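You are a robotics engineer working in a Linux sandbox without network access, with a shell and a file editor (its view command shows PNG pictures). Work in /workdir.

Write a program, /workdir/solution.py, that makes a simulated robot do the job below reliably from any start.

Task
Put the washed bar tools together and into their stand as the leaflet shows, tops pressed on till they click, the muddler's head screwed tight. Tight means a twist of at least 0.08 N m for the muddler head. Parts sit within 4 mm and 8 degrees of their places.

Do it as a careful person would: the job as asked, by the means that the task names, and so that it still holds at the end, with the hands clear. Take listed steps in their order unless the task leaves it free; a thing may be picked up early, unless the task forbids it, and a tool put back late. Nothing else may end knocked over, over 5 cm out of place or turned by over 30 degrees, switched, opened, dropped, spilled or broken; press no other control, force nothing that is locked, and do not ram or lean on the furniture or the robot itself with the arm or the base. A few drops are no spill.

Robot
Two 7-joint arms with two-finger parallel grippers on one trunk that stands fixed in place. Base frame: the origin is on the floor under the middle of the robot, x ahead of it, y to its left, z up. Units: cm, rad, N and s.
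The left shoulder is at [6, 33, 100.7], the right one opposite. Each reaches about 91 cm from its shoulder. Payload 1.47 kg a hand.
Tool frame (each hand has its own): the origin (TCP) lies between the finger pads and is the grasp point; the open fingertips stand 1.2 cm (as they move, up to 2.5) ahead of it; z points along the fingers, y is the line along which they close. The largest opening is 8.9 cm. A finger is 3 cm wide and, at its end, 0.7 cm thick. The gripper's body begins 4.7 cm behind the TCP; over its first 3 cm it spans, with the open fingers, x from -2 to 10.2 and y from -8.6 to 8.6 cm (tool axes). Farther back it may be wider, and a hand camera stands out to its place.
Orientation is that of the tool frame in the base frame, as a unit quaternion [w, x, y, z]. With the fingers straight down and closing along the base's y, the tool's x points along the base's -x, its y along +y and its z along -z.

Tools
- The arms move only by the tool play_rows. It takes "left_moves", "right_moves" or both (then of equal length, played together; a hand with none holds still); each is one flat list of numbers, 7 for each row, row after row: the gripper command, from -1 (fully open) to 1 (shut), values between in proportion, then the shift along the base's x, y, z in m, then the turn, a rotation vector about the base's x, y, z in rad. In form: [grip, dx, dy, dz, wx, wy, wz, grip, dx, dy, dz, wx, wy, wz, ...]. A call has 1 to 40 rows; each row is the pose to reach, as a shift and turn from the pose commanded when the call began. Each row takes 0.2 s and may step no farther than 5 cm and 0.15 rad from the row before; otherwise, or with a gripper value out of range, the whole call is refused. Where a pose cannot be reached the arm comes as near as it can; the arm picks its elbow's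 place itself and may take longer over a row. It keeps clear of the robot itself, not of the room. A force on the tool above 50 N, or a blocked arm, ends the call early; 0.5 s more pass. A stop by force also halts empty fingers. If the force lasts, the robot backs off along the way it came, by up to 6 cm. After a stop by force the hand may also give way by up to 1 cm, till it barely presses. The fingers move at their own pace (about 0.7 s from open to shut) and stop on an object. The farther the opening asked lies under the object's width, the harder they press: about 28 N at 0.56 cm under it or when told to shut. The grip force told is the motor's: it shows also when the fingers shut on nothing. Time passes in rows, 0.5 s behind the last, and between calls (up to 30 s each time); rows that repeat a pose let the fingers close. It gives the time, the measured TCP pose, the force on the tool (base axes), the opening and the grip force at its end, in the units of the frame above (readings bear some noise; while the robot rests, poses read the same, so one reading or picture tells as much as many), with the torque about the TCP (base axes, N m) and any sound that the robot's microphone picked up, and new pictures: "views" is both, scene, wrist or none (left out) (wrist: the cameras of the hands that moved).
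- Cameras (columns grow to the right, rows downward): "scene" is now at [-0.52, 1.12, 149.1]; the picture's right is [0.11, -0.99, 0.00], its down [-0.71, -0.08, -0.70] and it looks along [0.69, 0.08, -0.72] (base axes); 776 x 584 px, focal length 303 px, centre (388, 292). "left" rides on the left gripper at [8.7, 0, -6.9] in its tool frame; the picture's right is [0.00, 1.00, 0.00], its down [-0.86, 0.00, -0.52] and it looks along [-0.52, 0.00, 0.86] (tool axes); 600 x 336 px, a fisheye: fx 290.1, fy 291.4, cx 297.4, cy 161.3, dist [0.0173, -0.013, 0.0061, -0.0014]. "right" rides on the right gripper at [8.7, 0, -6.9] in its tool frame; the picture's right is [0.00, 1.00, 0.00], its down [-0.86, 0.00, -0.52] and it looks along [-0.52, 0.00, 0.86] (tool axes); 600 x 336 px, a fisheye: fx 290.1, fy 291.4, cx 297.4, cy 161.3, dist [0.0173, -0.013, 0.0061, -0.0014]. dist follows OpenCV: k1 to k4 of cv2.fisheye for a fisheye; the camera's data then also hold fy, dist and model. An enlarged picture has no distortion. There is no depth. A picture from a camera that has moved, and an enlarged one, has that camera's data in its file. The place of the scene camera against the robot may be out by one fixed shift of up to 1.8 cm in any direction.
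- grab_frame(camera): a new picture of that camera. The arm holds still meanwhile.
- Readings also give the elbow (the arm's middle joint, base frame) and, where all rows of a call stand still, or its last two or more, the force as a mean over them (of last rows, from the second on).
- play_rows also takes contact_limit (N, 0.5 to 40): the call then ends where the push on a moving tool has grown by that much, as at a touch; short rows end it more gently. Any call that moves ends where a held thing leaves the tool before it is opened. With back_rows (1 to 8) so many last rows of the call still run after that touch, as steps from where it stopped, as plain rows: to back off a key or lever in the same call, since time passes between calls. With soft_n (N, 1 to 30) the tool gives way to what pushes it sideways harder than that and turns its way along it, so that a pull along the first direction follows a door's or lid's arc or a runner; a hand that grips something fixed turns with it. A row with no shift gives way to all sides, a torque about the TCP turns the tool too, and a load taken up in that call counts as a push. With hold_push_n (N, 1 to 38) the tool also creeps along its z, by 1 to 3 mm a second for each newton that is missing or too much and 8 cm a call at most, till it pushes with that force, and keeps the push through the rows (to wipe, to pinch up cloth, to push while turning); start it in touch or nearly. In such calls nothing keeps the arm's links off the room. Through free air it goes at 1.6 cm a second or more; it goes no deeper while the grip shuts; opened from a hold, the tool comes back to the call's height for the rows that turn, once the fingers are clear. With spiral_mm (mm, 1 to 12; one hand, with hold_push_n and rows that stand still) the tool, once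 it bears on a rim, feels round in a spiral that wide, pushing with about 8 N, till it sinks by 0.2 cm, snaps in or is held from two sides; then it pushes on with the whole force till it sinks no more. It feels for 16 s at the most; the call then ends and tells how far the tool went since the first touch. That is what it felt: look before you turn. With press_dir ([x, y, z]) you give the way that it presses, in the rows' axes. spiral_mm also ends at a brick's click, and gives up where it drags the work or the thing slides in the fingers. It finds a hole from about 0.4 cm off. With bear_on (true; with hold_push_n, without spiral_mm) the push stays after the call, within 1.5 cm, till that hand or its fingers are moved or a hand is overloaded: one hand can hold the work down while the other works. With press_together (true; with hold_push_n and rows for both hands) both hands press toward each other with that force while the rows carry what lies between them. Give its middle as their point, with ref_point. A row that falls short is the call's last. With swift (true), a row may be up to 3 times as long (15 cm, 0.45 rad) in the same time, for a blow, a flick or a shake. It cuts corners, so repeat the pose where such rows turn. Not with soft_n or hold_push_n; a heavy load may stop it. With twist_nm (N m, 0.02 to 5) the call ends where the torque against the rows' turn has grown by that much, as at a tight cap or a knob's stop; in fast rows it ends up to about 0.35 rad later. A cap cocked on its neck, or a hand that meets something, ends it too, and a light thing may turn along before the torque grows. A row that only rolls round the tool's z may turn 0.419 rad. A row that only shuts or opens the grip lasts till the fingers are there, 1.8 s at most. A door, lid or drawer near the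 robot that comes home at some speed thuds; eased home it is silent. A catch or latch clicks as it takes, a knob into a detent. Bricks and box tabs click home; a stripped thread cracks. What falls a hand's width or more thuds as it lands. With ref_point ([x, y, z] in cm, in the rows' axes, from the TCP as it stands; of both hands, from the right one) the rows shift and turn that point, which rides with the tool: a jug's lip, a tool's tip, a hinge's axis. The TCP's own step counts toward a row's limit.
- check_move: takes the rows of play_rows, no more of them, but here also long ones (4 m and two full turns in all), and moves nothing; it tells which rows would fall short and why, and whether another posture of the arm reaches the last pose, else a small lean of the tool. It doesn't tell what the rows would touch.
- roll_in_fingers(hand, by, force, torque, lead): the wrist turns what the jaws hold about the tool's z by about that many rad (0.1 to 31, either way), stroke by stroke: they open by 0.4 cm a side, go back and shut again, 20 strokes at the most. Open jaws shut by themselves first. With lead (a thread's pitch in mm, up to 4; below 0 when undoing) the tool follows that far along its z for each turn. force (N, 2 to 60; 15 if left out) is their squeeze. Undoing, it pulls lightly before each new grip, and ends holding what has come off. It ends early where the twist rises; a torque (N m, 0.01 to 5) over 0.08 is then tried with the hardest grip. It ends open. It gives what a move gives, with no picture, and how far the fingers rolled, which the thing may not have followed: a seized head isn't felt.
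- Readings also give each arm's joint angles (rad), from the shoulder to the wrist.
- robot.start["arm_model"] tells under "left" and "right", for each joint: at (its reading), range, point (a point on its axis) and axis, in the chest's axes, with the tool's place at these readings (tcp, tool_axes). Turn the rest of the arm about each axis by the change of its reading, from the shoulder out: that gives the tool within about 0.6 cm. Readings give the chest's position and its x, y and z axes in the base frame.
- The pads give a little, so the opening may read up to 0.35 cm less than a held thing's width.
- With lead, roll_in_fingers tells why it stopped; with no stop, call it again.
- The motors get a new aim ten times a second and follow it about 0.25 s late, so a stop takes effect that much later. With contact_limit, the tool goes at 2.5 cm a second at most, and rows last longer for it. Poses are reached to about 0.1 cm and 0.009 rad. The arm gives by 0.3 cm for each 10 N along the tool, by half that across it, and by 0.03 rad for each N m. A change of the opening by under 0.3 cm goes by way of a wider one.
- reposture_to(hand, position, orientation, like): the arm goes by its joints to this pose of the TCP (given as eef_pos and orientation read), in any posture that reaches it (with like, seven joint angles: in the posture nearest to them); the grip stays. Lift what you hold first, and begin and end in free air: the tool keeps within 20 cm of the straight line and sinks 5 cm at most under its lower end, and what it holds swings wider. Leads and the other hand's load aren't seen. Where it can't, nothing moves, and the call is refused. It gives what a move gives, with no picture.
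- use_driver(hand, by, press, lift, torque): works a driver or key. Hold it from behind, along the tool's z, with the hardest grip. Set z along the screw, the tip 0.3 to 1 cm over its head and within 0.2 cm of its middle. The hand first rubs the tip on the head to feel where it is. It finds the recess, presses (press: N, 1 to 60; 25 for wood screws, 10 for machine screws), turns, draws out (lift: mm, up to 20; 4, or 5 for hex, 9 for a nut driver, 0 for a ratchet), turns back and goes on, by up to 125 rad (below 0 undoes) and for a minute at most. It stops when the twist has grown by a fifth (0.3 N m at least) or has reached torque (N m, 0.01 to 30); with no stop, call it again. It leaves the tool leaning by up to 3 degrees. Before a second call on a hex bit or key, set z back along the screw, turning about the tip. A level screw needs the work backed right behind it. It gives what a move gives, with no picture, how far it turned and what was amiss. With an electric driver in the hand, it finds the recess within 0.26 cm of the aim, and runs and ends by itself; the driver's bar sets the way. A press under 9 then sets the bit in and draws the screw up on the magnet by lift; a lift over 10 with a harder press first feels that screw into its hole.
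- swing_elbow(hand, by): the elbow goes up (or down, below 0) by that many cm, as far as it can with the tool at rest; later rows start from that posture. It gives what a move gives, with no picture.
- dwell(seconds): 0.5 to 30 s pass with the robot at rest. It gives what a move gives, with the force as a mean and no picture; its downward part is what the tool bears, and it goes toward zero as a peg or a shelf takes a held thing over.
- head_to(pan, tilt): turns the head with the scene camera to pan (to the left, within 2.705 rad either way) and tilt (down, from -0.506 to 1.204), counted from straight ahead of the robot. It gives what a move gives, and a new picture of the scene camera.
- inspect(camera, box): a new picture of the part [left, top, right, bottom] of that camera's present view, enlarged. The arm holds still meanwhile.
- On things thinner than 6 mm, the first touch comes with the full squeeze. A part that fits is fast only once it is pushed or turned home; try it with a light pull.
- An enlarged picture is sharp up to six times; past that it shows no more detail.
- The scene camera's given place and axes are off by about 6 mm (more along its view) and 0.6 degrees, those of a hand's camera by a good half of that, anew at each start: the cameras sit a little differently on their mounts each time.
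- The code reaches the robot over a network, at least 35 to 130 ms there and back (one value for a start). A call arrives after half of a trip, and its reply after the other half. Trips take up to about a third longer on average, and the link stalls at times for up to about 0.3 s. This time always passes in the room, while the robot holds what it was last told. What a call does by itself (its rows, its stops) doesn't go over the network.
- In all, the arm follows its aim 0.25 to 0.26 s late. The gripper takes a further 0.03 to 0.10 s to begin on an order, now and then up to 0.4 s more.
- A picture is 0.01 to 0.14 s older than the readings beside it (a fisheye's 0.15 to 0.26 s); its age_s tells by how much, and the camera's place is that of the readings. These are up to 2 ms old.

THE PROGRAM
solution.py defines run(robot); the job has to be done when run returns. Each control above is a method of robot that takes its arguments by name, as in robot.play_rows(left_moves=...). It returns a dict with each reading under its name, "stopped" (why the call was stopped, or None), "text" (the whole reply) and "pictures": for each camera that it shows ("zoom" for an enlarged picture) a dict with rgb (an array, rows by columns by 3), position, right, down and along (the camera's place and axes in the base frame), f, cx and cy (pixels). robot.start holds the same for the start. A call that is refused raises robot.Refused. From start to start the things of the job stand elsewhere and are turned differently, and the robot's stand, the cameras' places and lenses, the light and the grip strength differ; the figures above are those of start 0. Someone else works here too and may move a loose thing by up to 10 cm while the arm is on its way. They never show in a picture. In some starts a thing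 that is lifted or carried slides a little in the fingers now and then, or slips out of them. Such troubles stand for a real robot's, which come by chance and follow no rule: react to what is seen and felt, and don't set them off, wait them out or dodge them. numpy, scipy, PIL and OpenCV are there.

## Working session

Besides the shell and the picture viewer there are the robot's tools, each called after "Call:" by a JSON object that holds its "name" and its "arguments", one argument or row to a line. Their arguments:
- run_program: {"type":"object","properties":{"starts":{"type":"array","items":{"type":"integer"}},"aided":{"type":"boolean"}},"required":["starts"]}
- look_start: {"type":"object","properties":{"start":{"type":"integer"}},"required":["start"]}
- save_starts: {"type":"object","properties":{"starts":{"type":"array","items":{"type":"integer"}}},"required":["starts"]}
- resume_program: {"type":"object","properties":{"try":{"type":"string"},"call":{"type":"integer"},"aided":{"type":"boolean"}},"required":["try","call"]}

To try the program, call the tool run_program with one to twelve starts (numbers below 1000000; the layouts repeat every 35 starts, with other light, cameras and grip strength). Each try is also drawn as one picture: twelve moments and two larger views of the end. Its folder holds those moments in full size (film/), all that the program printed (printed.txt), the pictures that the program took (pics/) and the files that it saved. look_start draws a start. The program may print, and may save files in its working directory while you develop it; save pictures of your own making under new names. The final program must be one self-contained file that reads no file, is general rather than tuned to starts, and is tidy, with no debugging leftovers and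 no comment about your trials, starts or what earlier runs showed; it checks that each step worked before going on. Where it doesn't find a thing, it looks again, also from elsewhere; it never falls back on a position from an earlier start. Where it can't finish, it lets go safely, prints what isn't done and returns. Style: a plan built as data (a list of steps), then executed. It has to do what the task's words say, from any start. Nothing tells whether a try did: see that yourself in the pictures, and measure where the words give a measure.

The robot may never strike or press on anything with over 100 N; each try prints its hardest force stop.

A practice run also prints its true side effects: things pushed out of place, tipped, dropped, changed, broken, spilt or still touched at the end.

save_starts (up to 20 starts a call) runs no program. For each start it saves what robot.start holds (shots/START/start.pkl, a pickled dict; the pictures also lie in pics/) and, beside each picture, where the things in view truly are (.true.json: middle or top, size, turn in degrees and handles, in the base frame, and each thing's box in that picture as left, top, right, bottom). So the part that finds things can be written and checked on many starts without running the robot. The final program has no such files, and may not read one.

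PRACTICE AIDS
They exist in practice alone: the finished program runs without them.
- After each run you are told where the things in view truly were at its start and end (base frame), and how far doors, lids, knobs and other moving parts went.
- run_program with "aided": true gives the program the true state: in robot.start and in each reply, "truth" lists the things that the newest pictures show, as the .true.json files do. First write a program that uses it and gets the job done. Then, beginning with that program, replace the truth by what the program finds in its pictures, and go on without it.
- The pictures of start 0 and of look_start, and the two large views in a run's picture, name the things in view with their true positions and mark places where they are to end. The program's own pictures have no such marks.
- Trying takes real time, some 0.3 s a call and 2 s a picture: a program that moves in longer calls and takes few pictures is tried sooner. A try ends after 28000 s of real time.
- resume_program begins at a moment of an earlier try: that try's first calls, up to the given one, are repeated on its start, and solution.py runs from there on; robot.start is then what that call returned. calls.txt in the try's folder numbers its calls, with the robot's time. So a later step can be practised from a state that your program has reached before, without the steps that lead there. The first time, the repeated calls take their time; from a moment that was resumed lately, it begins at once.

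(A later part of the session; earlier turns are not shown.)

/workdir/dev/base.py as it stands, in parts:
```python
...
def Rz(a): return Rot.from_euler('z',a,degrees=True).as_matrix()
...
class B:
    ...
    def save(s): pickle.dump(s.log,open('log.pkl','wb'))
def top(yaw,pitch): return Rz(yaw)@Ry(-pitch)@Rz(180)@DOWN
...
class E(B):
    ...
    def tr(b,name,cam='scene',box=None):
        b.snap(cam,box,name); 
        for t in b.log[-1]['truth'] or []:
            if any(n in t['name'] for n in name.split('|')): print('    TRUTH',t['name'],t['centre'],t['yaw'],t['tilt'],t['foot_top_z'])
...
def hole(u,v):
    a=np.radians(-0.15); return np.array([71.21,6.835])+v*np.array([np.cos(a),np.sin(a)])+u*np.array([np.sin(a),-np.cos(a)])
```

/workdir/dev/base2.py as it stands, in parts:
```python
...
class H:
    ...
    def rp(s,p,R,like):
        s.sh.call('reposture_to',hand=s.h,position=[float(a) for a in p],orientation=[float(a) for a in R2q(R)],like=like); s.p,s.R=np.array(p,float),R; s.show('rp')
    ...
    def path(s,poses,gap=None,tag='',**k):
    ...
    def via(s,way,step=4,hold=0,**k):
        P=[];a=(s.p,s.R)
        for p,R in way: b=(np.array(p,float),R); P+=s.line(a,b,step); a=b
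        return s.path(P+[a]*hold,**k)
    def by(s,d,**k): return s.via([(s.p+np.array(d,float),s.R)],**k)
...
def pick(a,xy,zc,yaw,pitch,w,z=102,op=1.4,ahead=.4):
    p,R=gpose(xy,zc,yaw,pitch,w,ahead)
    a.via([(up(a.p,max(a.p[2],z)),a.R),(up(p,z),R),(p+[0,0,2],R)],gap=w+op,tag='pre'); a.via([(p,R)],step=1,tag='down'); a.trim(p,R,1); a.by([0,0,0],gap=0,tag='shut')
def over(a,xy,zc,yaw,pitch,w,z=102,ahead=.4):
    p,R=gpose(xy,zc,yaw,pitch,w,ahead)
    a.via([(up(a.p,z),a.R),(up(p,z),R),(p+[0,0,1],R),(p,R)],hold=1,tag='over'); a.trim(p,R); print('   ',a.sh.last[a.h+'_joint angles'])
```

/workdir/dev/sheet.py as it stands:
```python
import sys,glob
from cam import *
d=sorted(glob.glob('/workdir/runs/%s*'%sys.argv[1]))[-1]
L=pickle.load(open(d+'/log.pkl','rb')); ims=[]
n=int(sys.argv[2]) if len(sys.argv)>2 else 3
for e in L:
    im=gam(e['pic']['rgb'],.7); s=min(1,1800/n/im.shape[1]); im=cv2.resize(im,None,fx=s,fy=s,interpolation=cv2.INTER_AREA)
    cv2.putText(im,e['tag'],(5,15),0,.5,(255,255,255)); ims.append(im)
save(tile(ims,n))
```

```bash
cd /workdir; ls -d runs/*; for d in $(ls -d runs/* | tail -3); do stat -c '%y %n' $d/solution.py $d/printed.txt $d/film; done;  cat runs/008*/printed.txt | cut -c1-230; cd dev; python3 sheet.py 008
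```

```text
runs/002_start0
runs/003_start0
runs/004_start0
runs/005_start0
runs/006_start0
runs/007_start0
runs/008_start0
runs/008_start1
runs/008_start2
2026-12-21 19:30:18.763757759 +0000 runs/008_start0/solution.py
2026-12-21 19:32:43.020051047 +0000 runs/008_start0/printed.txt
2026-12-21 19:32:59.316051047 +0000 runs/008_start0/film
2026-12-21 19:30:16.836657385 +0000 runs/008_start1/solution.py
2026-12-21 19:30:17.528209767 +0000 runs/008_start1/printed.txt
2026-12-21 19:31:43.752051047 +0000 runs/008_start1/film
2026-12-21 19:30:17.113895548 +0000 runs/008_start2/solution.py
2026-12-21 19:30:17.810684038 +0000 runs/008_start2/printed.txt
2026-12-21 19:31:43.156051047 +0000 runs/008_start2/film
2.9 r rp [ 49.96 -39.98 109.99] e[-0.04  0.02 -0.01] [0.1 0.1 0. ] F[0.2, 0.6, 0.0] T[0.0, 0.0, -0.02] g8.88/0.0
6.2 l rp [ 50.    29.99 110.03] e[ 0.   -0.01  0.03] [-0.3 -0.1  0.2] F[0.3, -0.4, 0.6] T[0.02, 0.01, 0.01] g8.89/0.1
8.8 l pre [53.8  17.59 94.05] e[0.05 0.06 0.09] [-0.1  0.   0. ] F[0.1, -0.2, -0.1] T[-0.01, -0.03, 0.02] g3.55/0.1
9.8 l down [53.84 17.57 92.  ] e[0.09 0.04 0.04] [-0.1  0.   0. ] F[0.6, -0.3, 0.0] T[0.01, 0.03, -0.01] g3.55/0.2
10.6 l trim [53.69 17.55 91.99] e[-0.    0.05  0.06] [-0.1  0.   0. ] F[0.6, -0.6, 0.2] T[0.0, 0.03, -0.02] g3.55/0.1
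     left [ 0.06 -0.02 -0.03]
11.7 l shut [53.69 17.55 92.  ] e[-0.    0.05  0.07] [-0.1  0.   0. ] F[0.2, -0.3, 1.0] T[0.0, 0.0, 0.04] g2.15/27.3
15.1 l over [70.68  0.68 96.38] e[-0.16  0.12 -0.08] [-0.1  0.   0. ] F[0.0, -0.1, -0.2] T[0.0, 0.02, -0.04] g2.15/27.9
15.9 l trim [70.88  0.55 96.46] e[-0.06  0.06 -0.05] [-0.1  0.   0. ] F[-1.3, -0.8, -0.2] T[0.01, -0.01, -0.02] g2.15/27.9
     left [-0.04  0.01 -0.  ]
16.7 l trim [70.88  0.57 96.47] e[-0.03  0.07 -0.03] [-0.1  0.   0. ] F[0.0, -0.5, -0.3] T[0.0, 0.0, -0.01] g2.15/27.4
     left [-0.04 -0.01 -0.01]
    [0.258, 0.565, 0.276, 1.492, -0.353, 0.602, 0.347]
    TRUTH wooden muddler handle [71.3, 0.4, 91.4] -72.0 0 [84.5, 98.3]
19.5 l in [70.95  0.6  92.8 ] e[0. 0. 0.] [0. 0. 0.] F[0.3, -0.6, 0.5] T[-0.02, -0.04, 0.01] g2.15/27.4 stopped in row 9 (left hand): the force on the tool changed by as much as was asked; the commanded pose now lies on the row's 
20.4 l  [70.94  0.51 92.8 ] e[-0.01 -0.09  0.  ] [0. 0. 0.] F[0.3, 0.4, 0.5] T[0.04, 0.01, 0.03] g3.36/0.0
22.4 l  [ 70.79   0.54 102.76] e[-0.16 -0.06 -0.04] [0. 0. 0.] F[0.7, -0.3, 0.0] T[0.03, -0.01, -0.01] g3.36/0.1
    TRUTH wooden muddler handle [71.3, 0.5, 87.7] -72.0 0 [80.8, 94.6]
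26.6 r pre [58.37 -8.68 85.74] e[ 0.03 -0.12 -0.1 ] [ 0.2  0.2 -0. ] F[0.1, -0.2, 0.0] T[0.02, -0.07, 0.01] g4.12/0.0
27.7 r down [58.36 -8.55 83.87] e[0.02 0.01 0.03] [ 0.2  0.2 -0. ] F[0.0, 0.2, -0.4] T[-0.01, -0.02, 0.01] g4.12/0.0
28.9 r shut [58.35 -8.58 83.85] e[ 0.01 -0.02  0.01] [ 0.2  0.2 -0. ] F[0.3, -0.1, -0.9] T[-0.01, 0.01, 0.01] g2.69/27.9
30.4 r  [ 58.39  -8.59 101.9 ] e[ 0.05 -0.03  0.06] [ 0.1  0.4 -0.1] F[0.7, 0.5, -0.8] T[0.01, 0.02, 0.02] g2.69/27.7
    TRUTH muddler head [58.7, -8.3, 99.4] 62.0 0 [98.1, 100.8]
32.5 r over [ 70.25  -0.2  103.17] e[0. 0. 0.] [0. 0. 0.] F[-1.1, -2.3, 1.0] T[-0.02, -0.03, -0.03] g2.69/27.7 stops so far: 1, the hardest at 51 N stopped in row 7 (left hand): the force on the tool passed its limit at 51 N (the 
33.8 r trim [ 7.0580e+01 -7.0000e-02  1.0167e+02] e[-0.14 -0.05  1.04] [ 0.8 -0.8  0.2] F[-3.4, -2.4, 8.1] T[0.2, -0.09, 0.06] g2.69/27.5 stops so far: 1, the hardest at 51 N
     left [ 0.46  0.17 -2.73]
34.6 r trim [ 70.81   0.12 100.84] e[-0.19  0.03  1.85] [ 1.1 -1.4  0.2] F[-8.7, -4.9, 17.1] T[0.32, -0.08, 0.03] g2.69/28.2 stops so far: 1, the hardest at 51 N
     left [ 0.23 -0.02 -1.9 ]
    [0.176, 0.611, 0.295, 1.285, 0.279, 0.853, -0.92]
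    TRUTH wooden muddler handle [71.3, 0.5, 87.7] -72.0 0 [80.8, 94.6]
    TRUTH muddler head [71.1, 0.6, 98.4] 84.0 3 [96.9, 99.8]
36.1 r on [ 70.83   0.27 100.57] e[0. 0. 0.] [0. 0. 0.] F[-1.5, -1.0, 0.2] T[0.11, -0.07, 0.04] g2.69/27.6 stops so far: 1, the hardest at 51 N stopped in row 4 (right hand): the force on the tool changed by as much as was asked (
    TRUTH wooden muddler handle [71.3, 0.5, 87.7] -72.0 0 [80.8, 94.6]
    TRUTH muddler head [71.1, 0.7, 98.1] 84.0 3 [96.6, 99.6]
37.1 r push [ 70.83   0.22 100.55] e[ 0.   -0.05  0.08] [0. 0. 0.] F[-1.3, -0.9, 0.2] T[0.02, 0.01, 0.02] g2.69/27.6 stops so far: 1, the hardest at 51 N
38.4 r turn [ 70.63   0.39 100.29] e[0. 0. 0.] [0. 0. 0.] F[-0.3, 0.0, -0.3] T[-0.07, -0.05, -0.03] g2.69/27.9 stops so far: 1, the hardest at 51 N stopped in row 4 (right hand): the torque grew by the amount asked; the commanded 
    TRUTH wooden muddler handle [71.3, 0.5, 87.7] -72.0 0 [80.8, 94.6]
    TRUTH muddler head [71.0, 1.0, 97.9] 68.0 4 [96.5, 99.4]
[0.269, 0.534, 0.204, 1.44, 0.239, 0.661, -0.62]
39.5 r  [ 70.76   0.28 100.43] e[ 0.13 -0.11  0.14] [-0.3 -0.2  0. ] F[-1.2, -0.5, 0.8] T[0.01, -0.03, 0.03] g3.6/0.1 heard: thud stops so far: 1, the hardest at 51 N
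41.5 r back [ 70.85  -0.68 100.62] e[-0.29 -0.55  0.33] [  0.7   1.  -32.8] F[9.0, -1.3, 4.4] T[0.36, 0.98, -0.3] g3.6/0.1 right hand out of reach, approached as far as the arm can: row 7 (row 7: the arm is stretched; short by 0.2
42.6 r  [ 70.8   -0.69 100.62] e[-0.34 -0.56  0.33] [  0.7   1.3 -32.8] F[8.0, -1.0, 2.9] T[0.4, 0.94, -0.26] g0.0/22.3 stops so far: 1, the hardest at 51 N
45.3 r turn [ 70.04   0.39 100.29] e[0. 0. 0.] [0. 0. 0.] F[-0.5, 0.4, -0.3] T[-0.01, -0.03, -0.05] g0.0/22.5 stops so far: 1, the hardest at 51 N stopped in row 10 (right hand): the torque grew by the amount asked; the commanded 
    TRUTH wooden muddler handle [71.3, 0.5, 87.7] -72.0 0 [80.8, 94.6]
    TRUTH muddler head [69.4, 4.0, 85.3] 30.0 180 [84.0, 86.7]
[0.368, 0.476, 0.131, 1.541, -0.044, 0.545, -0.033]
46.6 r  [ 70.15   0.18 100.26] e[ 0.11 -0.21 -0.03] [-0.2  0.1 -0.2] F[-0.1, 0.2, 0.8] T[0.0, -0.04, 0.02] g3.62/0.1 stops so far: 1, the hardest at 51 N
48.9 r back [ 70.9   -0.93 100.35] e[-0.14 -0.22  0.06] [  0.4  -0.2 -11.5] F[0.4, -1.9, 1.8] T[0.25, 0.09, -0.02] g3.62/0.1 right hand out of reach, approached as far as the arm can: row 9 (row 9: the arm is stretched; short by 0
50.1 r  [ 70.93  -0.93 100.31] e[-0.11 -0.22  0.02] [  0.3  -0.2 -11.3] F[-0.7, -2.8, 1.2] T[0.32, -0.06, 0.03] g0.01/22.5 stops so far: 1, the hardest at 51 N
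53.2 r turn [6.9790e+01 9.0000e-02 1.0017e+02] e[-0.25 -0.3  -0.08] [ -0.    0.3 -11.5] F[-3.2, -1.9, -0.2] T[0.12, -0.17, 0.14] g0.01/22.7 stops so far: 1, the hardest at 51 N
    TRUTH wooden muddler handle [71.3, 0.5, 87.7] -72.0 0 [80.8, 94.6]
    TRUTH muddler head [69.4, 4.0, 85.3] 30.0 180 [84.0, 86.7]
[0.454, 0.466, 0.049, 1.548, -0.208, 0.56, 0.309]
54.5 r  [6.9820e+01 8.0000e-02 1.0015e+02] e[-0.22 -0.31 -0.1 ] [ -0.2  -0.  -11.5] F[-3.2, -1.2, 0.7] T[0.15, -0.2, 0.12] g3.58/0.0 stops so far: 1, the hardest at 51 N
57.1 r back [ 70.86  -1.04 100.34] e[-0.18 -0.33  0.09] [  0.1  -0.5 -11.5] F[-0.8, -1.7, 0.9] T[0.2, -0.02, 0.03] g3.58/0.0 stops so far: 1, the hardest at 51 N
58.3 r  [ 70.8   -0.99 100.3 ] e[-0.24 -0.28  0.05] [  0.2  -0.3 -11.6] F[-0.3, -2.4, 0.8] T[0.32, 0.06, 0.02] g0.0/22.8 stops so far: 1, the hardest at 51 N
59.2 r turn [ 70.97  -0.82 100.59] e[0. 0. 0.] [0. 0. 0.] F[0.1, -1.1, 1.9] T[-0.08, 0.0, 0.01] g0.0/22.7 stops so far: 1, the hardest at 51 N stopped in row 2 (right hand): the torque grew by the amount asked; the commanded pose 
    TRUTH wooden muddler handle [71.3, 0.5, 87.7] -72.0 0 [80.8, 94.6]
    TRUTH muddler head [69.4, 4.0, 85.3] 30.0 180 [84.0, 86.7]
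[0.079, 1.014, 0.621, 0.635, 0.052, 1.407, -1.306]
60.4 r  [ 70.91  -0.81 100.24] e[-0.06  0.01 -0.35] [-0.3  0.4  0. ] F[0.4, 0.5, 0.9] T[0.02, 0.01, 0.04] g3.59/0.0 stops so far: 1, the hardest at 51 N
61.4 r back [ 70.83  -0.87 100.28] e[-1.56 -0.87 -0.31] [ -0.6  -0.2 -77.7] F[-0.1, -0.2, 0.8] T[0.03, -0.01, 0.01] g3.59/0.1 right hand out of reach, approached as far as the arm can: row 1 (row 1: the arm is stretched; short by 
62.6 r  [ 70.83  -0.86 100.27] e[-1.56 -0.86 -0.32] [ -0.6  -0.2 -77.7] F[0.2, 0.7, 0.4] T[0.01, 0.02, 0.03] g0.02/22.9 stops so far: 1, the hardest at 51 NTraceback (most recent call last):
  File "/workdir/dev/sheet.py", line 4, in <module>
    L=pickle.load(open(d+'/log.pkl','rb')); ims=[]
                  ~~~~^^^^^^^^^^^^^^^^^^^
FileNotFoundError: [Errno 2] No such file or directory: '/workdir/runs/008_start2/log.pkl'
```

```bash
cd /workdir; cat > dev/e7.py <<'EOF'
def variant():
    import os
    for i in range(12):
        try: os.mkdir(f'/tmp/var/{i}'); return i
        except FileExistsError: pass
def press(a,b,name,n=14,d=.15,lim=30):
    for i in range(n):
        a.by([0,0,-d],hold=1,tag='press')
        if b.last[a.h+'_wrist_force'][2]>lim: break
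    b.tr(name,a.h)
def run(robot):
    b=E(robot); L=H(robot,'left',b); R=H(robot,'right',b); v=variant(); print('variant',v)
    T={t['name']:np.array(t['centre'][:2]) for t in robot.start['truth']}
    R.rp([50,-40,110],top(10,35),[-.3,-.3,-.5,1.8,0,1.2,0])
    L.rp([50,30,110],top(-10,35),[-.3,-.3,-.5,1.8,0,1.2,0])
    if v==0:
        pick(L,T['wooden muddler handle'],89,-20,30,2.2)
        over(L,hole(6.4,0),89+4.5,-20,30,2.2,z=103)
        L.by([0,0,-4.5],step=.5,contact_limit=4,tag='in'); L.by([0,0,0],gap=3.4); L.via([(L.p+[0,0,10],L.R),([50,35,110],L.R)]); b.tr('handle','left')
        pick(R,T['muddler head'],80.9,25,25,2.7,z=104,op=1)
        R.by([0,0,18]); b.tr('head','right')
        over(R,hole(6.4,0),94.6+.9+.5,60,30,2.7,z=104); b.tr('head|handle','right')
        R.by([0,0,-2.2],step=.25,contact_limit=3,tag='on'); b.tr('head|handle','right')
        c=np.r_[hole(6.4,0),0]
        def turn(deg,dz,step,**k):
            n=int(np.ceil(abs(deg)/step)); P=[(c+Rz(deg*i/n)@(R.p-c)+[0,0,dz*i/n],Rz(deg*i/n)@R.R) for i in range(1,n+1)]
            return R.path(P,**k)
        R.by([0,0,-.15],hold=1,tag='push')
        for i in range(6):
            turn(-70,-.04,8,tag='turn'); b.tr('head|handle','right'); print(b.last['right_joint angles'])
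            R.by([0,0,0],gap=3.6); turn(70,0,8,tag='back'); R.by([0,0,0],gap=0)
    if v==1:
        S=hole(-7.2,3.4)
        pick(L,T['brass shaker body'],86.5,-5,30,5.6,z=100); over(L,S,86.5+4.5,-15,30,5.6,z=99)
        L.by([0,0,-4.5],step=.5,contact_limit=4,tag='in'); L.by([0,0,0],gap=7); L.by([0,0,8]); b.tr('body','left')
        pick(L,T['brass strainer top'],83.85,-5,30,2.55,z=102); L.by([0,0,5]); b.tr('top','left')
        over(L,S,90.6+3.85+.4,-15,30,2.55,z=102); b.tr('top|body','left')
        L.by([0,0,-2],step=.25,contact_limit=3,tag='on'); b.tr('top|body','left'); press(L,b,'top|body')
        L.by([0,0,0],gap=4); L.by([0,0,4]); b.tr('top|body','left')
        pick(L,T['brass shaker cap'],80.5,-30,30,3.2,z=102); L.by([0,0,20]); b.tr('cap','left')
        over(L,S,95.3+.5+.4,-15,30,3.2,z=104); b.tr('cap|top','left')
        L.by([0,0,-3],step=.25,contact_limit=3,tag='on'); b.tr('top|cap','left'); press(L,b,'top|cap')
        L.by([0,0,0],gap=4.6); L.by([0,0,3]); b.tr('top|cap','left')
    if v==2:
        pick(R,[70.5,-18.2],90,2,45,.56,z=106); R.by([0,0,5]); b.tr('stirrer','right')
        over(R,hole(6.8,6),90+4,10,45,.56,z=103); b.tr('stirrer','right')
        R.by([0,0,-4.6],step=.5,contact_limit=4,tag='in'); R.by([0,0,0],gap=2); R.via([(R.p-4*R.R[:,2],R.R),([50,-40,110],R.R)]); b.tr('stirrer','right')
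        pick(L,T['bitters bottle'],87.7,-5,30,2.1,z=102); over(L,hole(0,0),87.7+4.5,-15,30,2.1,z=102)
        L.by([0,0,-4.5],step=.5,contact_limit=4,tag='in'); L.by([0,0,0],gap=3.4); L.via([(L.p+[0,0,10],L.R),([50,35,110],L.R)]); b.tr('bottle','left')
        R.via([([50,-20,105],top(-10,20))])
        pick(R,[54.3,-16.02],84.15,-10,20,2.04,z=102,op=1,ahead=.2); R.by([0,0,12]); b.tr('x','right'); b.tr('x','scene',[420,200,520,300])
        over(R,hole(0,0),90.4+.15+2,25,20,2.04,z=102,ahead=.2); b.tr('bottle','right');  b.tr('x','scene',[340,200,440,300])
        R.by([0,0,-3],step=.25,contact_limit=3,tag='on'); press(R,b,'bottle')
        R.by([0,0,0],gap=3.2); R.by([0,0,4]); b.tr('bottle','right')
    b.save()
EOF
rm -rf /tmp/var; mkdir /tmp/var; cat dev/base.py dev/base2.py dev/e7.py > solution.py
```

```text
(no output)
```

Call:
{"name": "run_program", "arguments": {
  "starts": [0,35,70],
  "aided": true
}}

```text
start 0: the program ran to its end; ended at 81 s after 56 calls; force stops 0; side effects: bt reamer on the floor; bt head is still touched; picture: runs/009_start0/film.png
truly, at the start (base frame, cm): brass shaker body middle [74.8, 28.6, 84.9], turned -86.0 degrees; bitters bottle middle [57.2, 33.4, 84.8], turned -75.0 degrees; wooden muddler handle middle [54.1, 17.4, 86.9], turned -72.0 degrees; large thimble measure middle [55.3, 1.9, 83.3], turned 49.0 degrees; small thimble measure middle [57.1, 9.2, 82.7], turned 44.0 degrees; brass stirrer middle [70.5, -18.2, 89.9], turned -98.0 degrees; brass stirrer middle [69.6, -25.2, 89.9], turned -98.0 degrees; cocktail pick middle [65.1, -17.6, 85.1], turned -98.0 degrees; cocktail pick middle [59.7, -16.8, 85.1], turned -98.0 degrees; cocktail pick middle [64.1, -24.5, 85.1], turned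 -98.0 degrees; cocktail pick middle [58.8, -23.8, 85.1], turned -98.0 degrees; julep strainer middle [76.0, -22.5, 87.6], turned -98.0 degrees; lemon reamer middle [53.3, -5.9, 86.3], turned -1.0 degrees; brass strainer top middle [66.2, 27.8, 82.5], turned 175.0 degrees; brass shaker cap middle [55.3, 22.9, 81.0], turned 91.0 degrees; muddler head middle [58.6, -8.3, 81.3], turned 62.0 degrees
truly, at the end (base frame, cm): brass shaker body middle [74.8, 28.6, 84.9], turned -86.0 degrees; bitters bottle middle [57.2, 33.4, 84.8], turned -75.0 degrees; wooden muddler handle middle [71.1, 0.3, 87.7], turned -46.0 degrees; large thimble measure middle [55.3, 1.9, 83.3], turned 49.0 degrees; small thimble measure middle [57.1, 9.2, 82.7], turned 44.0 degrees; brass stirrer middle [70.5, -18.2, 89.9], turned -98.0 degrees; brass stirrer middle [69.6, -25.2, 89.9], turned -98.0 degrees; cocktail pick middle [65.1, -17.6, 85.1], turned -98.0 degrees; cocktail pick middle [59.7, -16.8, 85.1], turned -98.0 degrees; cocktail pick middle [64.1, -24.5, 85.1], turned -98.0 degrees; cocktail pick middle [58.8, -23.8, 85.1], turned -98.0 degrees; julep strainer middle [76.0, -22.5, 87.6], turned -98.0 degrees; lemon reamer middle [45.6, -36.7, 1.5], turned 25.0 degrees; brass strainer top middle [66.2, 27.8, 82.5], turned 175.0 degrees; brass shaker cap middle [55.3, 22.9, 81.0], turned 91.0 degrees; muddler head middle [71.1, 0.3, 95.0], turned 3.0 degrees
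er handle [71.3, 0.3, 87.7] 139.0 0 [80.8, 94.6]
    TRUTH muddler head [71.2, 0.3, 95.0] -146.0 1 [93.7, 96.4]
[0.637, 0.63, -0.11, 1.281, -0.375, 0.864, 0.93]
56.6 r  [70.68  0.38 98.11] e[-0.2  -0.02 -0.08] [ 0.2  0.3 -0.2] F[-1.2, 0.1, 0.3] T[0.02, -0.03, 0.01] g3.57/0.0
59.0 r back [70.95  0.22 98.32] e[-0.17  0.09  0.13] [-0.1  0.2  0.3] F[-0.8, 0.8, 1.2] T[-0.11, -0.04, 0.01] g3.57/0.1
60.0 r  [7.102e+01 6.000e-02 9.820e+01] e[-0.1  -0.07  0.01] [0.1 0.3 0.2] F[-0.3, 0.4, -0.3] T[0.0, 0.0, 0.01] g2.67/27.9
62.4 r turn [70.82  0.37 98.22] e[-0.06 -0.03  0.07] [ 0.4  0.3 -0.2] F[0.0, 0.4, 0.4] T[0.2, 0.06, -0.01] g2.67/28.3
    TRUTH wooden muddler handle [71.1, 0.3, 87.7] 70.0 0 [80.8, 94.6]
    TRUTH muddler head [71.1, 0.3, 95.0] 144.0 0 [93.7, 96.4]
[0.641, 0.637, -0.117, 1.271, -0.358, 0.869, 0.92]
63.4 r  [70.81  0.36 98.23] e[-0.07 -0.04  0.08] [ 0.4  0.2 -0.2] F[-0.2, 0.1, 0.6] T[0.03, 0.0, 0.0] g3.58/0.1
65.8 r back [70.97  0.28 98.26] e[-0.15  0.15  0.11] [0.  0.1 0.2] F[0.1, 0.4, -0.5] T[-0.09, -0.02, -0.03] g3.58/0.0
66.8 r  [7.102e+01 8.000e-02 9.820e+01] e[-0.1  -0.05  0.05] [ 0.1  0.1 -0.1] F[0.3, -0.9, 0.3] T[-0.01, 0.02, 0.02] g2.69/27.7
69.2 r turn [70.75  0.32 98.17] e[-0.13 -0.08  0.06] [ 0.1 -0.2 -0.2] F[0.5, -1.5, 2.3] T[-0.07, -0.04, 0.0] g2.69/27.9
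    TRUTH wooden muddler handle [71.0, 0.3, 87.7] 25.0 1 [80.8, 94.6]
    TRUTH muddler head [70.9, 0.3, 95.0] 73.0 1 [93.7, 96.4]
[0.654, 0.632, -0.136, 1.283, -0.358, 0.86, 0.923]
70.2 r  [70.74  0.36 98.1 ] e[-0.14 -0.04 -0.01] [ 0.   0.3 -0.1] F[0.5, -0.8, 0.3] T[0.01, 0.01, -0.01] g3.57/0.1
72.6 r back [7.100e+01 6.000e-02 9.806e+01] e[-0.12 -0.07 -0.05] [-0.2  0.   0.1] F[-0.2, -0.3, 0.7] T[-0.02, -0.01, 0.02] g3.57/0.1
73.6 r  [7.094e+01 3.000e-02 9.805e+01] e[-0.18 -0.1  -0.06] [-0.1  0.1  0. ] F[-0.6, -1.1, -0.1] T[0.0, 0.05, 0.02] g2.65/27.6
76.0 r turn [70.74  0.38 98.08] e[-0.14 -0.02  0.01] [ 0.1  0.1 -0. ] F[0.2, -0.1, 1.2] T[0.07, 0.04, 0.04] g2.65/28.1
    TRUTH wooden muddler handle [71.1, 0.3, 87.7] -45.0 0 [80.8, 94.6]
    TRUTH muddler head [71.1, 0.4, 95.0] 3.0 0 [93.7, 96.4]
[0.656, 0.635, -0.141, 1.279, -0.346, 0.862, 0.913]
77.1 r  [70.73  0.38 98.08] e[-0.15 -0.02  0.01] [ 0.1  0.1 -0. ] F[0.5, 0.3, 0.4] T[0.0, 0.01, 0.0] g3.56/0.0
79.6 r back [71.03  0.13 98.08] e[-0.09  0.    0.01] [0.1 0.  0.2] F[-0.6, -0.9, 0.1] T[0.0, -0.02, -0.02] g3.56/0.0
80.6 r  [71.04  0.13 98.07] e[-0.08  0.    0.  ] [0.1 0.  0.2] F[-0.1, 0.7, 0.0] T[-0.03, 0.03, -0.01] g2.62/28.2

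start 35: the program ran to its end; ended at 84 s after 73 calls; force stops 0; side effects: none; picture: runs/009_start35/film.png
truly, at the start (base frame, cm): brass shaker body middle [74.8, 28.6, 84.9], turned -86.0 degrees; bitters bottle middle [57.2, 33.4, 84.8], turned -75.0 degrees; wooden muddler handle middle [54.1, 17.4, 86.9], turned -72.0 degrees; large thimble measure middle [55.3, 2.0, 83.3], turned 49.0 degrees; small thimble measure middle [57.1, 9.3, 82.7], turned 44.0 degrees; brass stirrer middle [70.5, -18.2, 89.9], turned -98.0 degrees; brass stirrer middle [69.6, -25.2, 89.9], turned -98.0 degrees; cocktail pick middle [65.1, -17.6, 85.1], turned -98.0 degrees; cocktail pick middle [59.7, -16.8, 85.1], turned -98.0 degrees; cocktail pick middle [64.1, -24.5, 85.1], turned -98.0 degrees; cocktail pick middle [58.8, -23.7, 85.1], turned -98.0 degrees; julep strainer middle [76.0, -22.5, 87.6], turned -98.0 degrees; lemon reamer middle [53.3, -5.9, 86.3], turned -1.0 degrees; brass strainer top middle [66.2, 27.8, 82.5], turned 175.0 degrees; brass shaker cap middle [55.2, 22.9, 81.0], turned 91.0 degrees; muddler head middle [58.6, -8.3, 81.3], turned 62.0 degrees
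truly, at the end (base frame, cm): brass shaker body middle [68.8, 11.4, 86.5], turned -4.0 degrees; bitters bottle middle [57.2, 33.4, 84.8], turned -75.0 degrees; wooden muddler handle middle [54.1, 17.4, 86.9], turned -72.0 degrees; large thimble measure middle [55.3, 2.0, 83.3], turned 49.0 degrees; small thimble measure middle [57.1, 9.3, 82.7], turned 44.0 degrees; brass stirrer middle [70.5, -18.2, 89.9], turned -98.0 degrees; brass stirrer middle [69.6, -25.2, 89.9], turned -98.0 degrees; cocktail pick middle [65.1, -17.6, 85.1], turned -98.0 degrees; cocktail pick middle [59.7, -16.8, 85.1], turned -98.0 degrees; cocktail pick middle [64.1, -24.5, 85.1], turned -98.0 degrees; cocktail pick middle [58.8, -23.7, 85.1], turned -98.0 degrees; julep strainer middle [76.0, -22.5, 87.6], turned -98.0 degrees; lemon reamer middle [53.3, -5.9, 86.3], turned -1.0 degrees; brass strainer top middle [75.3, 13.4, 85.0], turned -150.0 degrees; brass shaker cap middle [75.1, 14.0, 88.3], turned 110.0 degrees; muddler head middle [58.6, -8.3, 81.3], turned 62.0 degrees
ap [74.7, 14.0, 96.8] 106.0 0 [95.7, 97.8]
67.7 l on [74.24 14.14 96.17] e[-0.08 -0.07  0.1 ] [ 0.2  0.  -0. ] F[0.0, 0.2, -0.5] T[-0.03, -0.02, 0.0] g3.19/27.7
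    TRUTH brass strainer top [75.3, 13.4, 85.0] -149.0 80 [80.7, 89.3]
    TRUTH brass shaker cap [74.7, 14.0, 93.7] 106.0 0 [92.7, 94.8]
68.7 l press [74.26 14.15 96.05] e[-0.06 -0.06  0.13] [ 0.2  0.  -0. ] F[-0.2, 0.2, -0.4] T[0.03, -0.01, 0.0] g3.19/27.7
69.6 l press [74.26 14.16 95.87] e[-0.06 -0.05  0.1 ] [ 0.2  0.2 -0.1] F[0.3, 0.5, 0.2] T[0.0, 0.01, 0.0] g3.19/27.7
70.6 l press [74.21 14.16 95.84] e[-0.11 -0.05  0.22] [ 0.2  0.  -0. ] F[-0.3, -0.9, -1.0] T[0.03, 0.02, 0.0] g3.19/27.3
71.5 l press [74.19 14.17 95.57] e[-0.13 -0.04  0.1 ] [ 0.2  0.2 -0.1] F[-0.3, 0.0, -0.1] T[0.0, -0.01, 0.0] g3.19/28.5
72.5 l press [74.24 14.06 95.46] e[-0.08 -0.15  0.14] [ 0.2  0.  -0. ] F[0.3, 0.2, -0.3] T[-0.01, 0.01, -0.03] g3.19/28.0
73.4 l press [74.2  14.18 95.26] e[-0.12 -0.03  0.09] [ 0.2  0.2 -0.1] F[-0.4, 0.0, -0.4] T[0.0, 0.03, -0.02] g3.19/28.5
74.5 l press [74.12 14.12 95.03] e[-0.2  -0.09  0.01] [ 0.2  0.  -0. ] F[0.5, -1.3, -0.2] T[-0.01, 0.0, 0.01] g3.19/27.8
75.7 l press [74.22 14.12 94.93] e[-0.1  -0.09  0.06] [ 0.2  0.  -0. ] F[-0.8, -0.1, 0.0] T[0.0, -0.01, 0.01] g3.19/27.9
76.6 l press [74.22 14.13 94.84] e[-0.1  -0.08  0.12] [ 0.2  0.2 -0.1] F[0.2, -0.6, 0.1] T[-0.02, 0.03, -0.01] g3.19/28.0
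77.6 l press [74.2  14.13 94.71] e[-0.12 -0.08  0.14] [ 0.2  0.2 -0.1] F[-0.3, 0.8, -0.6] T[-0.01, -0.02, -0.02] g3.19/27.6
78.5 l press [74.2  14.14 94.55] e[-0.12 -0.07  0.13] [ 0.2  0.2 -0.1] F[0.1, 0.1, -0.2] T[0.02, -0.02, -0.04] g3.19/28.1
79.5 l press [74.2  14.12 94.35] e[-0.12 -0.09  0.08] [ 0.2  0.2 -0.1] F[-0.7, -0.4, -0.5] T[-0.03, -0.01, 0.0] g3.19/27.9
80.4 l press [74.2  14.13 94.24] e[-0.12 -0.08  0.12] [ 0.2  0.2 -0.1] F[-0.7, 0.5, -0.4] T[-0.01, -0.04, 0.01] g3.19/28.3
81.4 l press [74.21 14.13 94.02] e[-0.11 -0.08  0.05] [ 0.2  0.  -0. ] F[-0.7, 1.0, 0.4] T[0.0, 0.0, -0.01] g3.19/28.5
    TRUTH brass strainer top [75.3, 13.4, 85.0] -149.0 80 [80.7, 89.3]
    TRUTH brass shaker cap [74.7, 14.0, 91.6] 106.0 0 [90.5, 92.6]
82.3 l  [74.21 14.14 94.02] e[-0.11 -0.07  0.05] [ 0.2  0.2 -0.1] F[0.3, -0.3, -0.6] T[0.0, 0.0, 0.01] g4.6/0.1
83.8 l  [74.19 14.19 97.09] e[-0.13 -0.02  0.12] [ 0.2  0.2 -0.1] F[-0.9, -0.3, -0.3] T[0.01, 0.02, 0.03] g4.6/0.1
    TRUTH brass strainer top [75.3, 13.4, 85.0] -150.0 80 [80.7, 89.3]
    TRUTH brass shaker cap [75.1, 14.0, 88.3] 110.0 11 [86.8, 89.7]

start 70: the program ran to its end; ended at 77 s after 57 calls; force stops 0; side effects: none; picture: runs/009_start70/film.png
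truly, at the start (base frame, cm): brass shaker body middle [74.8, 28.6, 84.9], turned -86.0 degrees; bitters bottle middle [57.2, 33.4, 84.8], turned -75.0 degrees; wooden muddler handle middle [54.1, 17.4, 86.9], turned -72.0 degrees; large thimble measure middle [55.3, 1.9, 83.3], turned 49.0 degrees; small thimble measure middle [57.1, 9.2, 82.7], turned 44.0 degrees; brass stirrer middle [70.5, -18.2, 89.9], turned -98.0 degrees; brass stirrer middle [69.6, -25.2, 89.9], turned -98.0 degrees; cocktail pick middle [65.1, -17.6, 85.1], turned -98.0 degrees; cocktail pick middle [59.7, -16.8, 85.1], turned -98.0 degrees; cocktail pick middle [64.1, -24.5, 85.1], turned -98.0 degrees; cocktail pick middle [58.8, -23.8, 85.1], turned -98.0 degrees; julep strainer middle [76.0, -22.5, 87.6], turned -98.0 degrees; lemon reamer middle [53.3, -5.9, 86.3], turned -1.0 degrees; brass strainer top middle [66.2, 27.8, 82.5], turned 175.0 degrees; brass shaker cap middle [55.3, 22.9, 81.0], turned 91.0 degrees; muddler head middle [58.6, -8.3, 81.3], turned 62.0 degrees
truly, at the end (base frame, cm): brass shaker body middle [74.8, 28.6, 84.9], turned -86.0 degrees; bitters bottle middle [71.2, 6.7, 85.6], turned -86.0 degrees; wooden muddler handle middle [54.1, 17.4, 86.9], turned -72.0 degrees; large thimble measure middle [55.3, 1.9, 83.3], turned 49.0 degrees; small thimble measure middle [57.1, 9.2, 82.7], turned 44.0 degrees; brass stirrer middle [77.7, 0.1, 90.2], turned -102.0 degrees; brass stirrer middle [69.6, -25.2, 89.9], turned -98.0 degrees; cocktail pick middle [65.1, -17.6, 85.1], turned -98.0 degrees; cocktail pick middle [59.7, -16.9, 85.1], turned -98.0 degrees; cocktail pick middle [64.1, -24.5, 85.1], turned -98.0 degrees; cocktail pick middle [58.8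, -23.8, 85.1], turned -98.0 degrees; julep strainer middle [76.0, -22.6, 87.6], turned -98.0 degrees; lemon reamer middle [53.3, -5.9, 86.3], turned -1.0 degrees; brass strainer top middle [66.2, 27.8, 82.5], turned 175.0 degrees; brass shaker cap middle [55.3, 22.9, 81.0], turned 91.0 degrees; muddler head middle [58.6, -8.3, 81.3], turned 62.0 degrees
] e[ 0.21 -0.03  0.08] [-0.2  0.1 -0.3] F[0.8, -0.4, 0.1] T[0.03, 0.0, -0.02] g2.09/27.6
     left [-0.11  0.02  0.04]
    [0.255, 1.011, 0.742, 0.815, -0.737, 1.155, 0.368]
    TRUTH bitters bottle [71.1, 6.7, 85.6] -86.0 0 [80.8, 90.4]
60.1 r on [71.57  6.98 95.05] e[0. 0. 0.] [0. 0. 0.] F[0.5, 0.2, 0.2] T[0.02, -0.04, -0.04] g2.09/27.8 stopped in row 4 (right hand): the force on the tool changed by as much as was asked; the commanded pose now lies on the row's line, as far along as t
61.1 r press [71.57  7.07 95.06] e[0.   0.09 0.16] [ 0.2 -0.1 -0.1] F[0.2, 0.4, 1.4] T[0.02, -0.03, 0.0] g2.09/27.7
62.1 r press [71.57  7.08 95.05] e[0.  0.1 0.3] [ 0.2 -0.2  0. ] F[-0.2, 0.0, 3.5] T[0.01, -0.01, 0.01] g2.09/27.9
63.1 r press [71.57  7.05 95.05] e[0.   0.07 0.45] [ 0.3 -0.2 -0.1] F[0.5, 0.6, 5.6] T[0.04, 0.03, 0.0] g2.09/27.3
64.1 r press [71.58  7.04 95.05] e[0.01 0.06 0.6 ] [ 0.3 -0.3 -0.1] F[-0.7, 0.2, 7.0] T[0.0, 0.01, -0.01] g2.09/28.0
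65.0 r press [71.59  7.03 95.05] e[0.02 0.05 0.75] [ 0.4 -0.4 -0.1] F[-0.7, 0.7, 8.6] T[0.03, 0.03, -0.02] g2.09/27.9
66.0 r press [71.6   7.03 95.05] e[0.03 0.05 0.9 ] [ 0.4 -0.4 -0.1] F[0.7, -0.8, 9.2] T[0.02, 0.04, -0.01] g2.09/27.9
67.2 r press [71.63  7.1  95.05] e[0.06 0.12 1.05] [ 0.5 -0.5 -0. ] F[-1.9, -0.4, 10.5] T[-0.01, 0.03, 0.04] g2.09/27.6
68.1 r press [71.59  7.06 95.04] e[0.02 0.08 1.19] [ 0.6 -0.5 -0. ] F[-1.0, -0.7, 11.4] T[0.0, 0.09, -0.01] g2.09/28.2
69.1 r press [71.59  7.05 95.04] e[0.02 0.07 1.34] [ 0.6 -0.7 -0. ] F[-0.6, 0.4, 12.8] T[0.02, 0.01, 0.0] g2.09/28.2
70.1 r press [71.6   7.06 95.04] e[0.03 0.08 1.49] [ 0.7 -0.8 -0.2] F[-1.7, -0.9, 14.9] T[-0.02, 0.03, 0.0] g2.09/27.5
71.1 r press [71.6   7.05 95.03] e[0.03 0.07 1.63] [ 0.7 -0.9 -0.2] F[-1.3, -0.7, 15.1] T[0.0, 0.02, -0.02] g2.09/27.7
72.1 r press [71.66  7.08 94.83] e[0.09 0.1  1.58] [ 0.8 -0.8 -0.1] F[-1.4, 0.1, 16.6] T[0.05, 0.07, 0.0] g2.09/27.6
73.1 r press [71.68  7.08 94.83] e[0.11 0.1  1.73] [ 0.8 -0.9 -0.1] F[-1.8, -1.1, 18.4] T[-0.01, 0.06, 0.02] g2.09/27.9
74.1 r press [71.65  7.08 94.82] e[0.08 0.1  1.87] [ 1.  -1.  -0.1] F[-1.5, -1.2, 18.7] T[-0.03, 0.08, -0.02] g2.09/27.8
    TRUTH bitters bottle [71.2, 6.7, 85.6] -86.0 0 [80.8, 90.4]
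75.6 r  [71.69  7.07 94.8 ] e[0.12 0.09 1.85] [ 0.8 -0.9 -0.1] F[-0.5, 0.0, -0.1] T[-0.01, -0.01, 0.01] g3.18/0.1
76.4 r  [71.51  6.82 96.72] e[-0.06 -0.16 -0.23] [ 0.2  0.1 -0.1] F[0.2, 0.1, -0.7] T[-0.01, -0.01, 0.0] g3.18/0.1
    TRUTH bitters bottle [71.2, 6.7, 85.6] -86.0 0 [80.8, 90.4]
```

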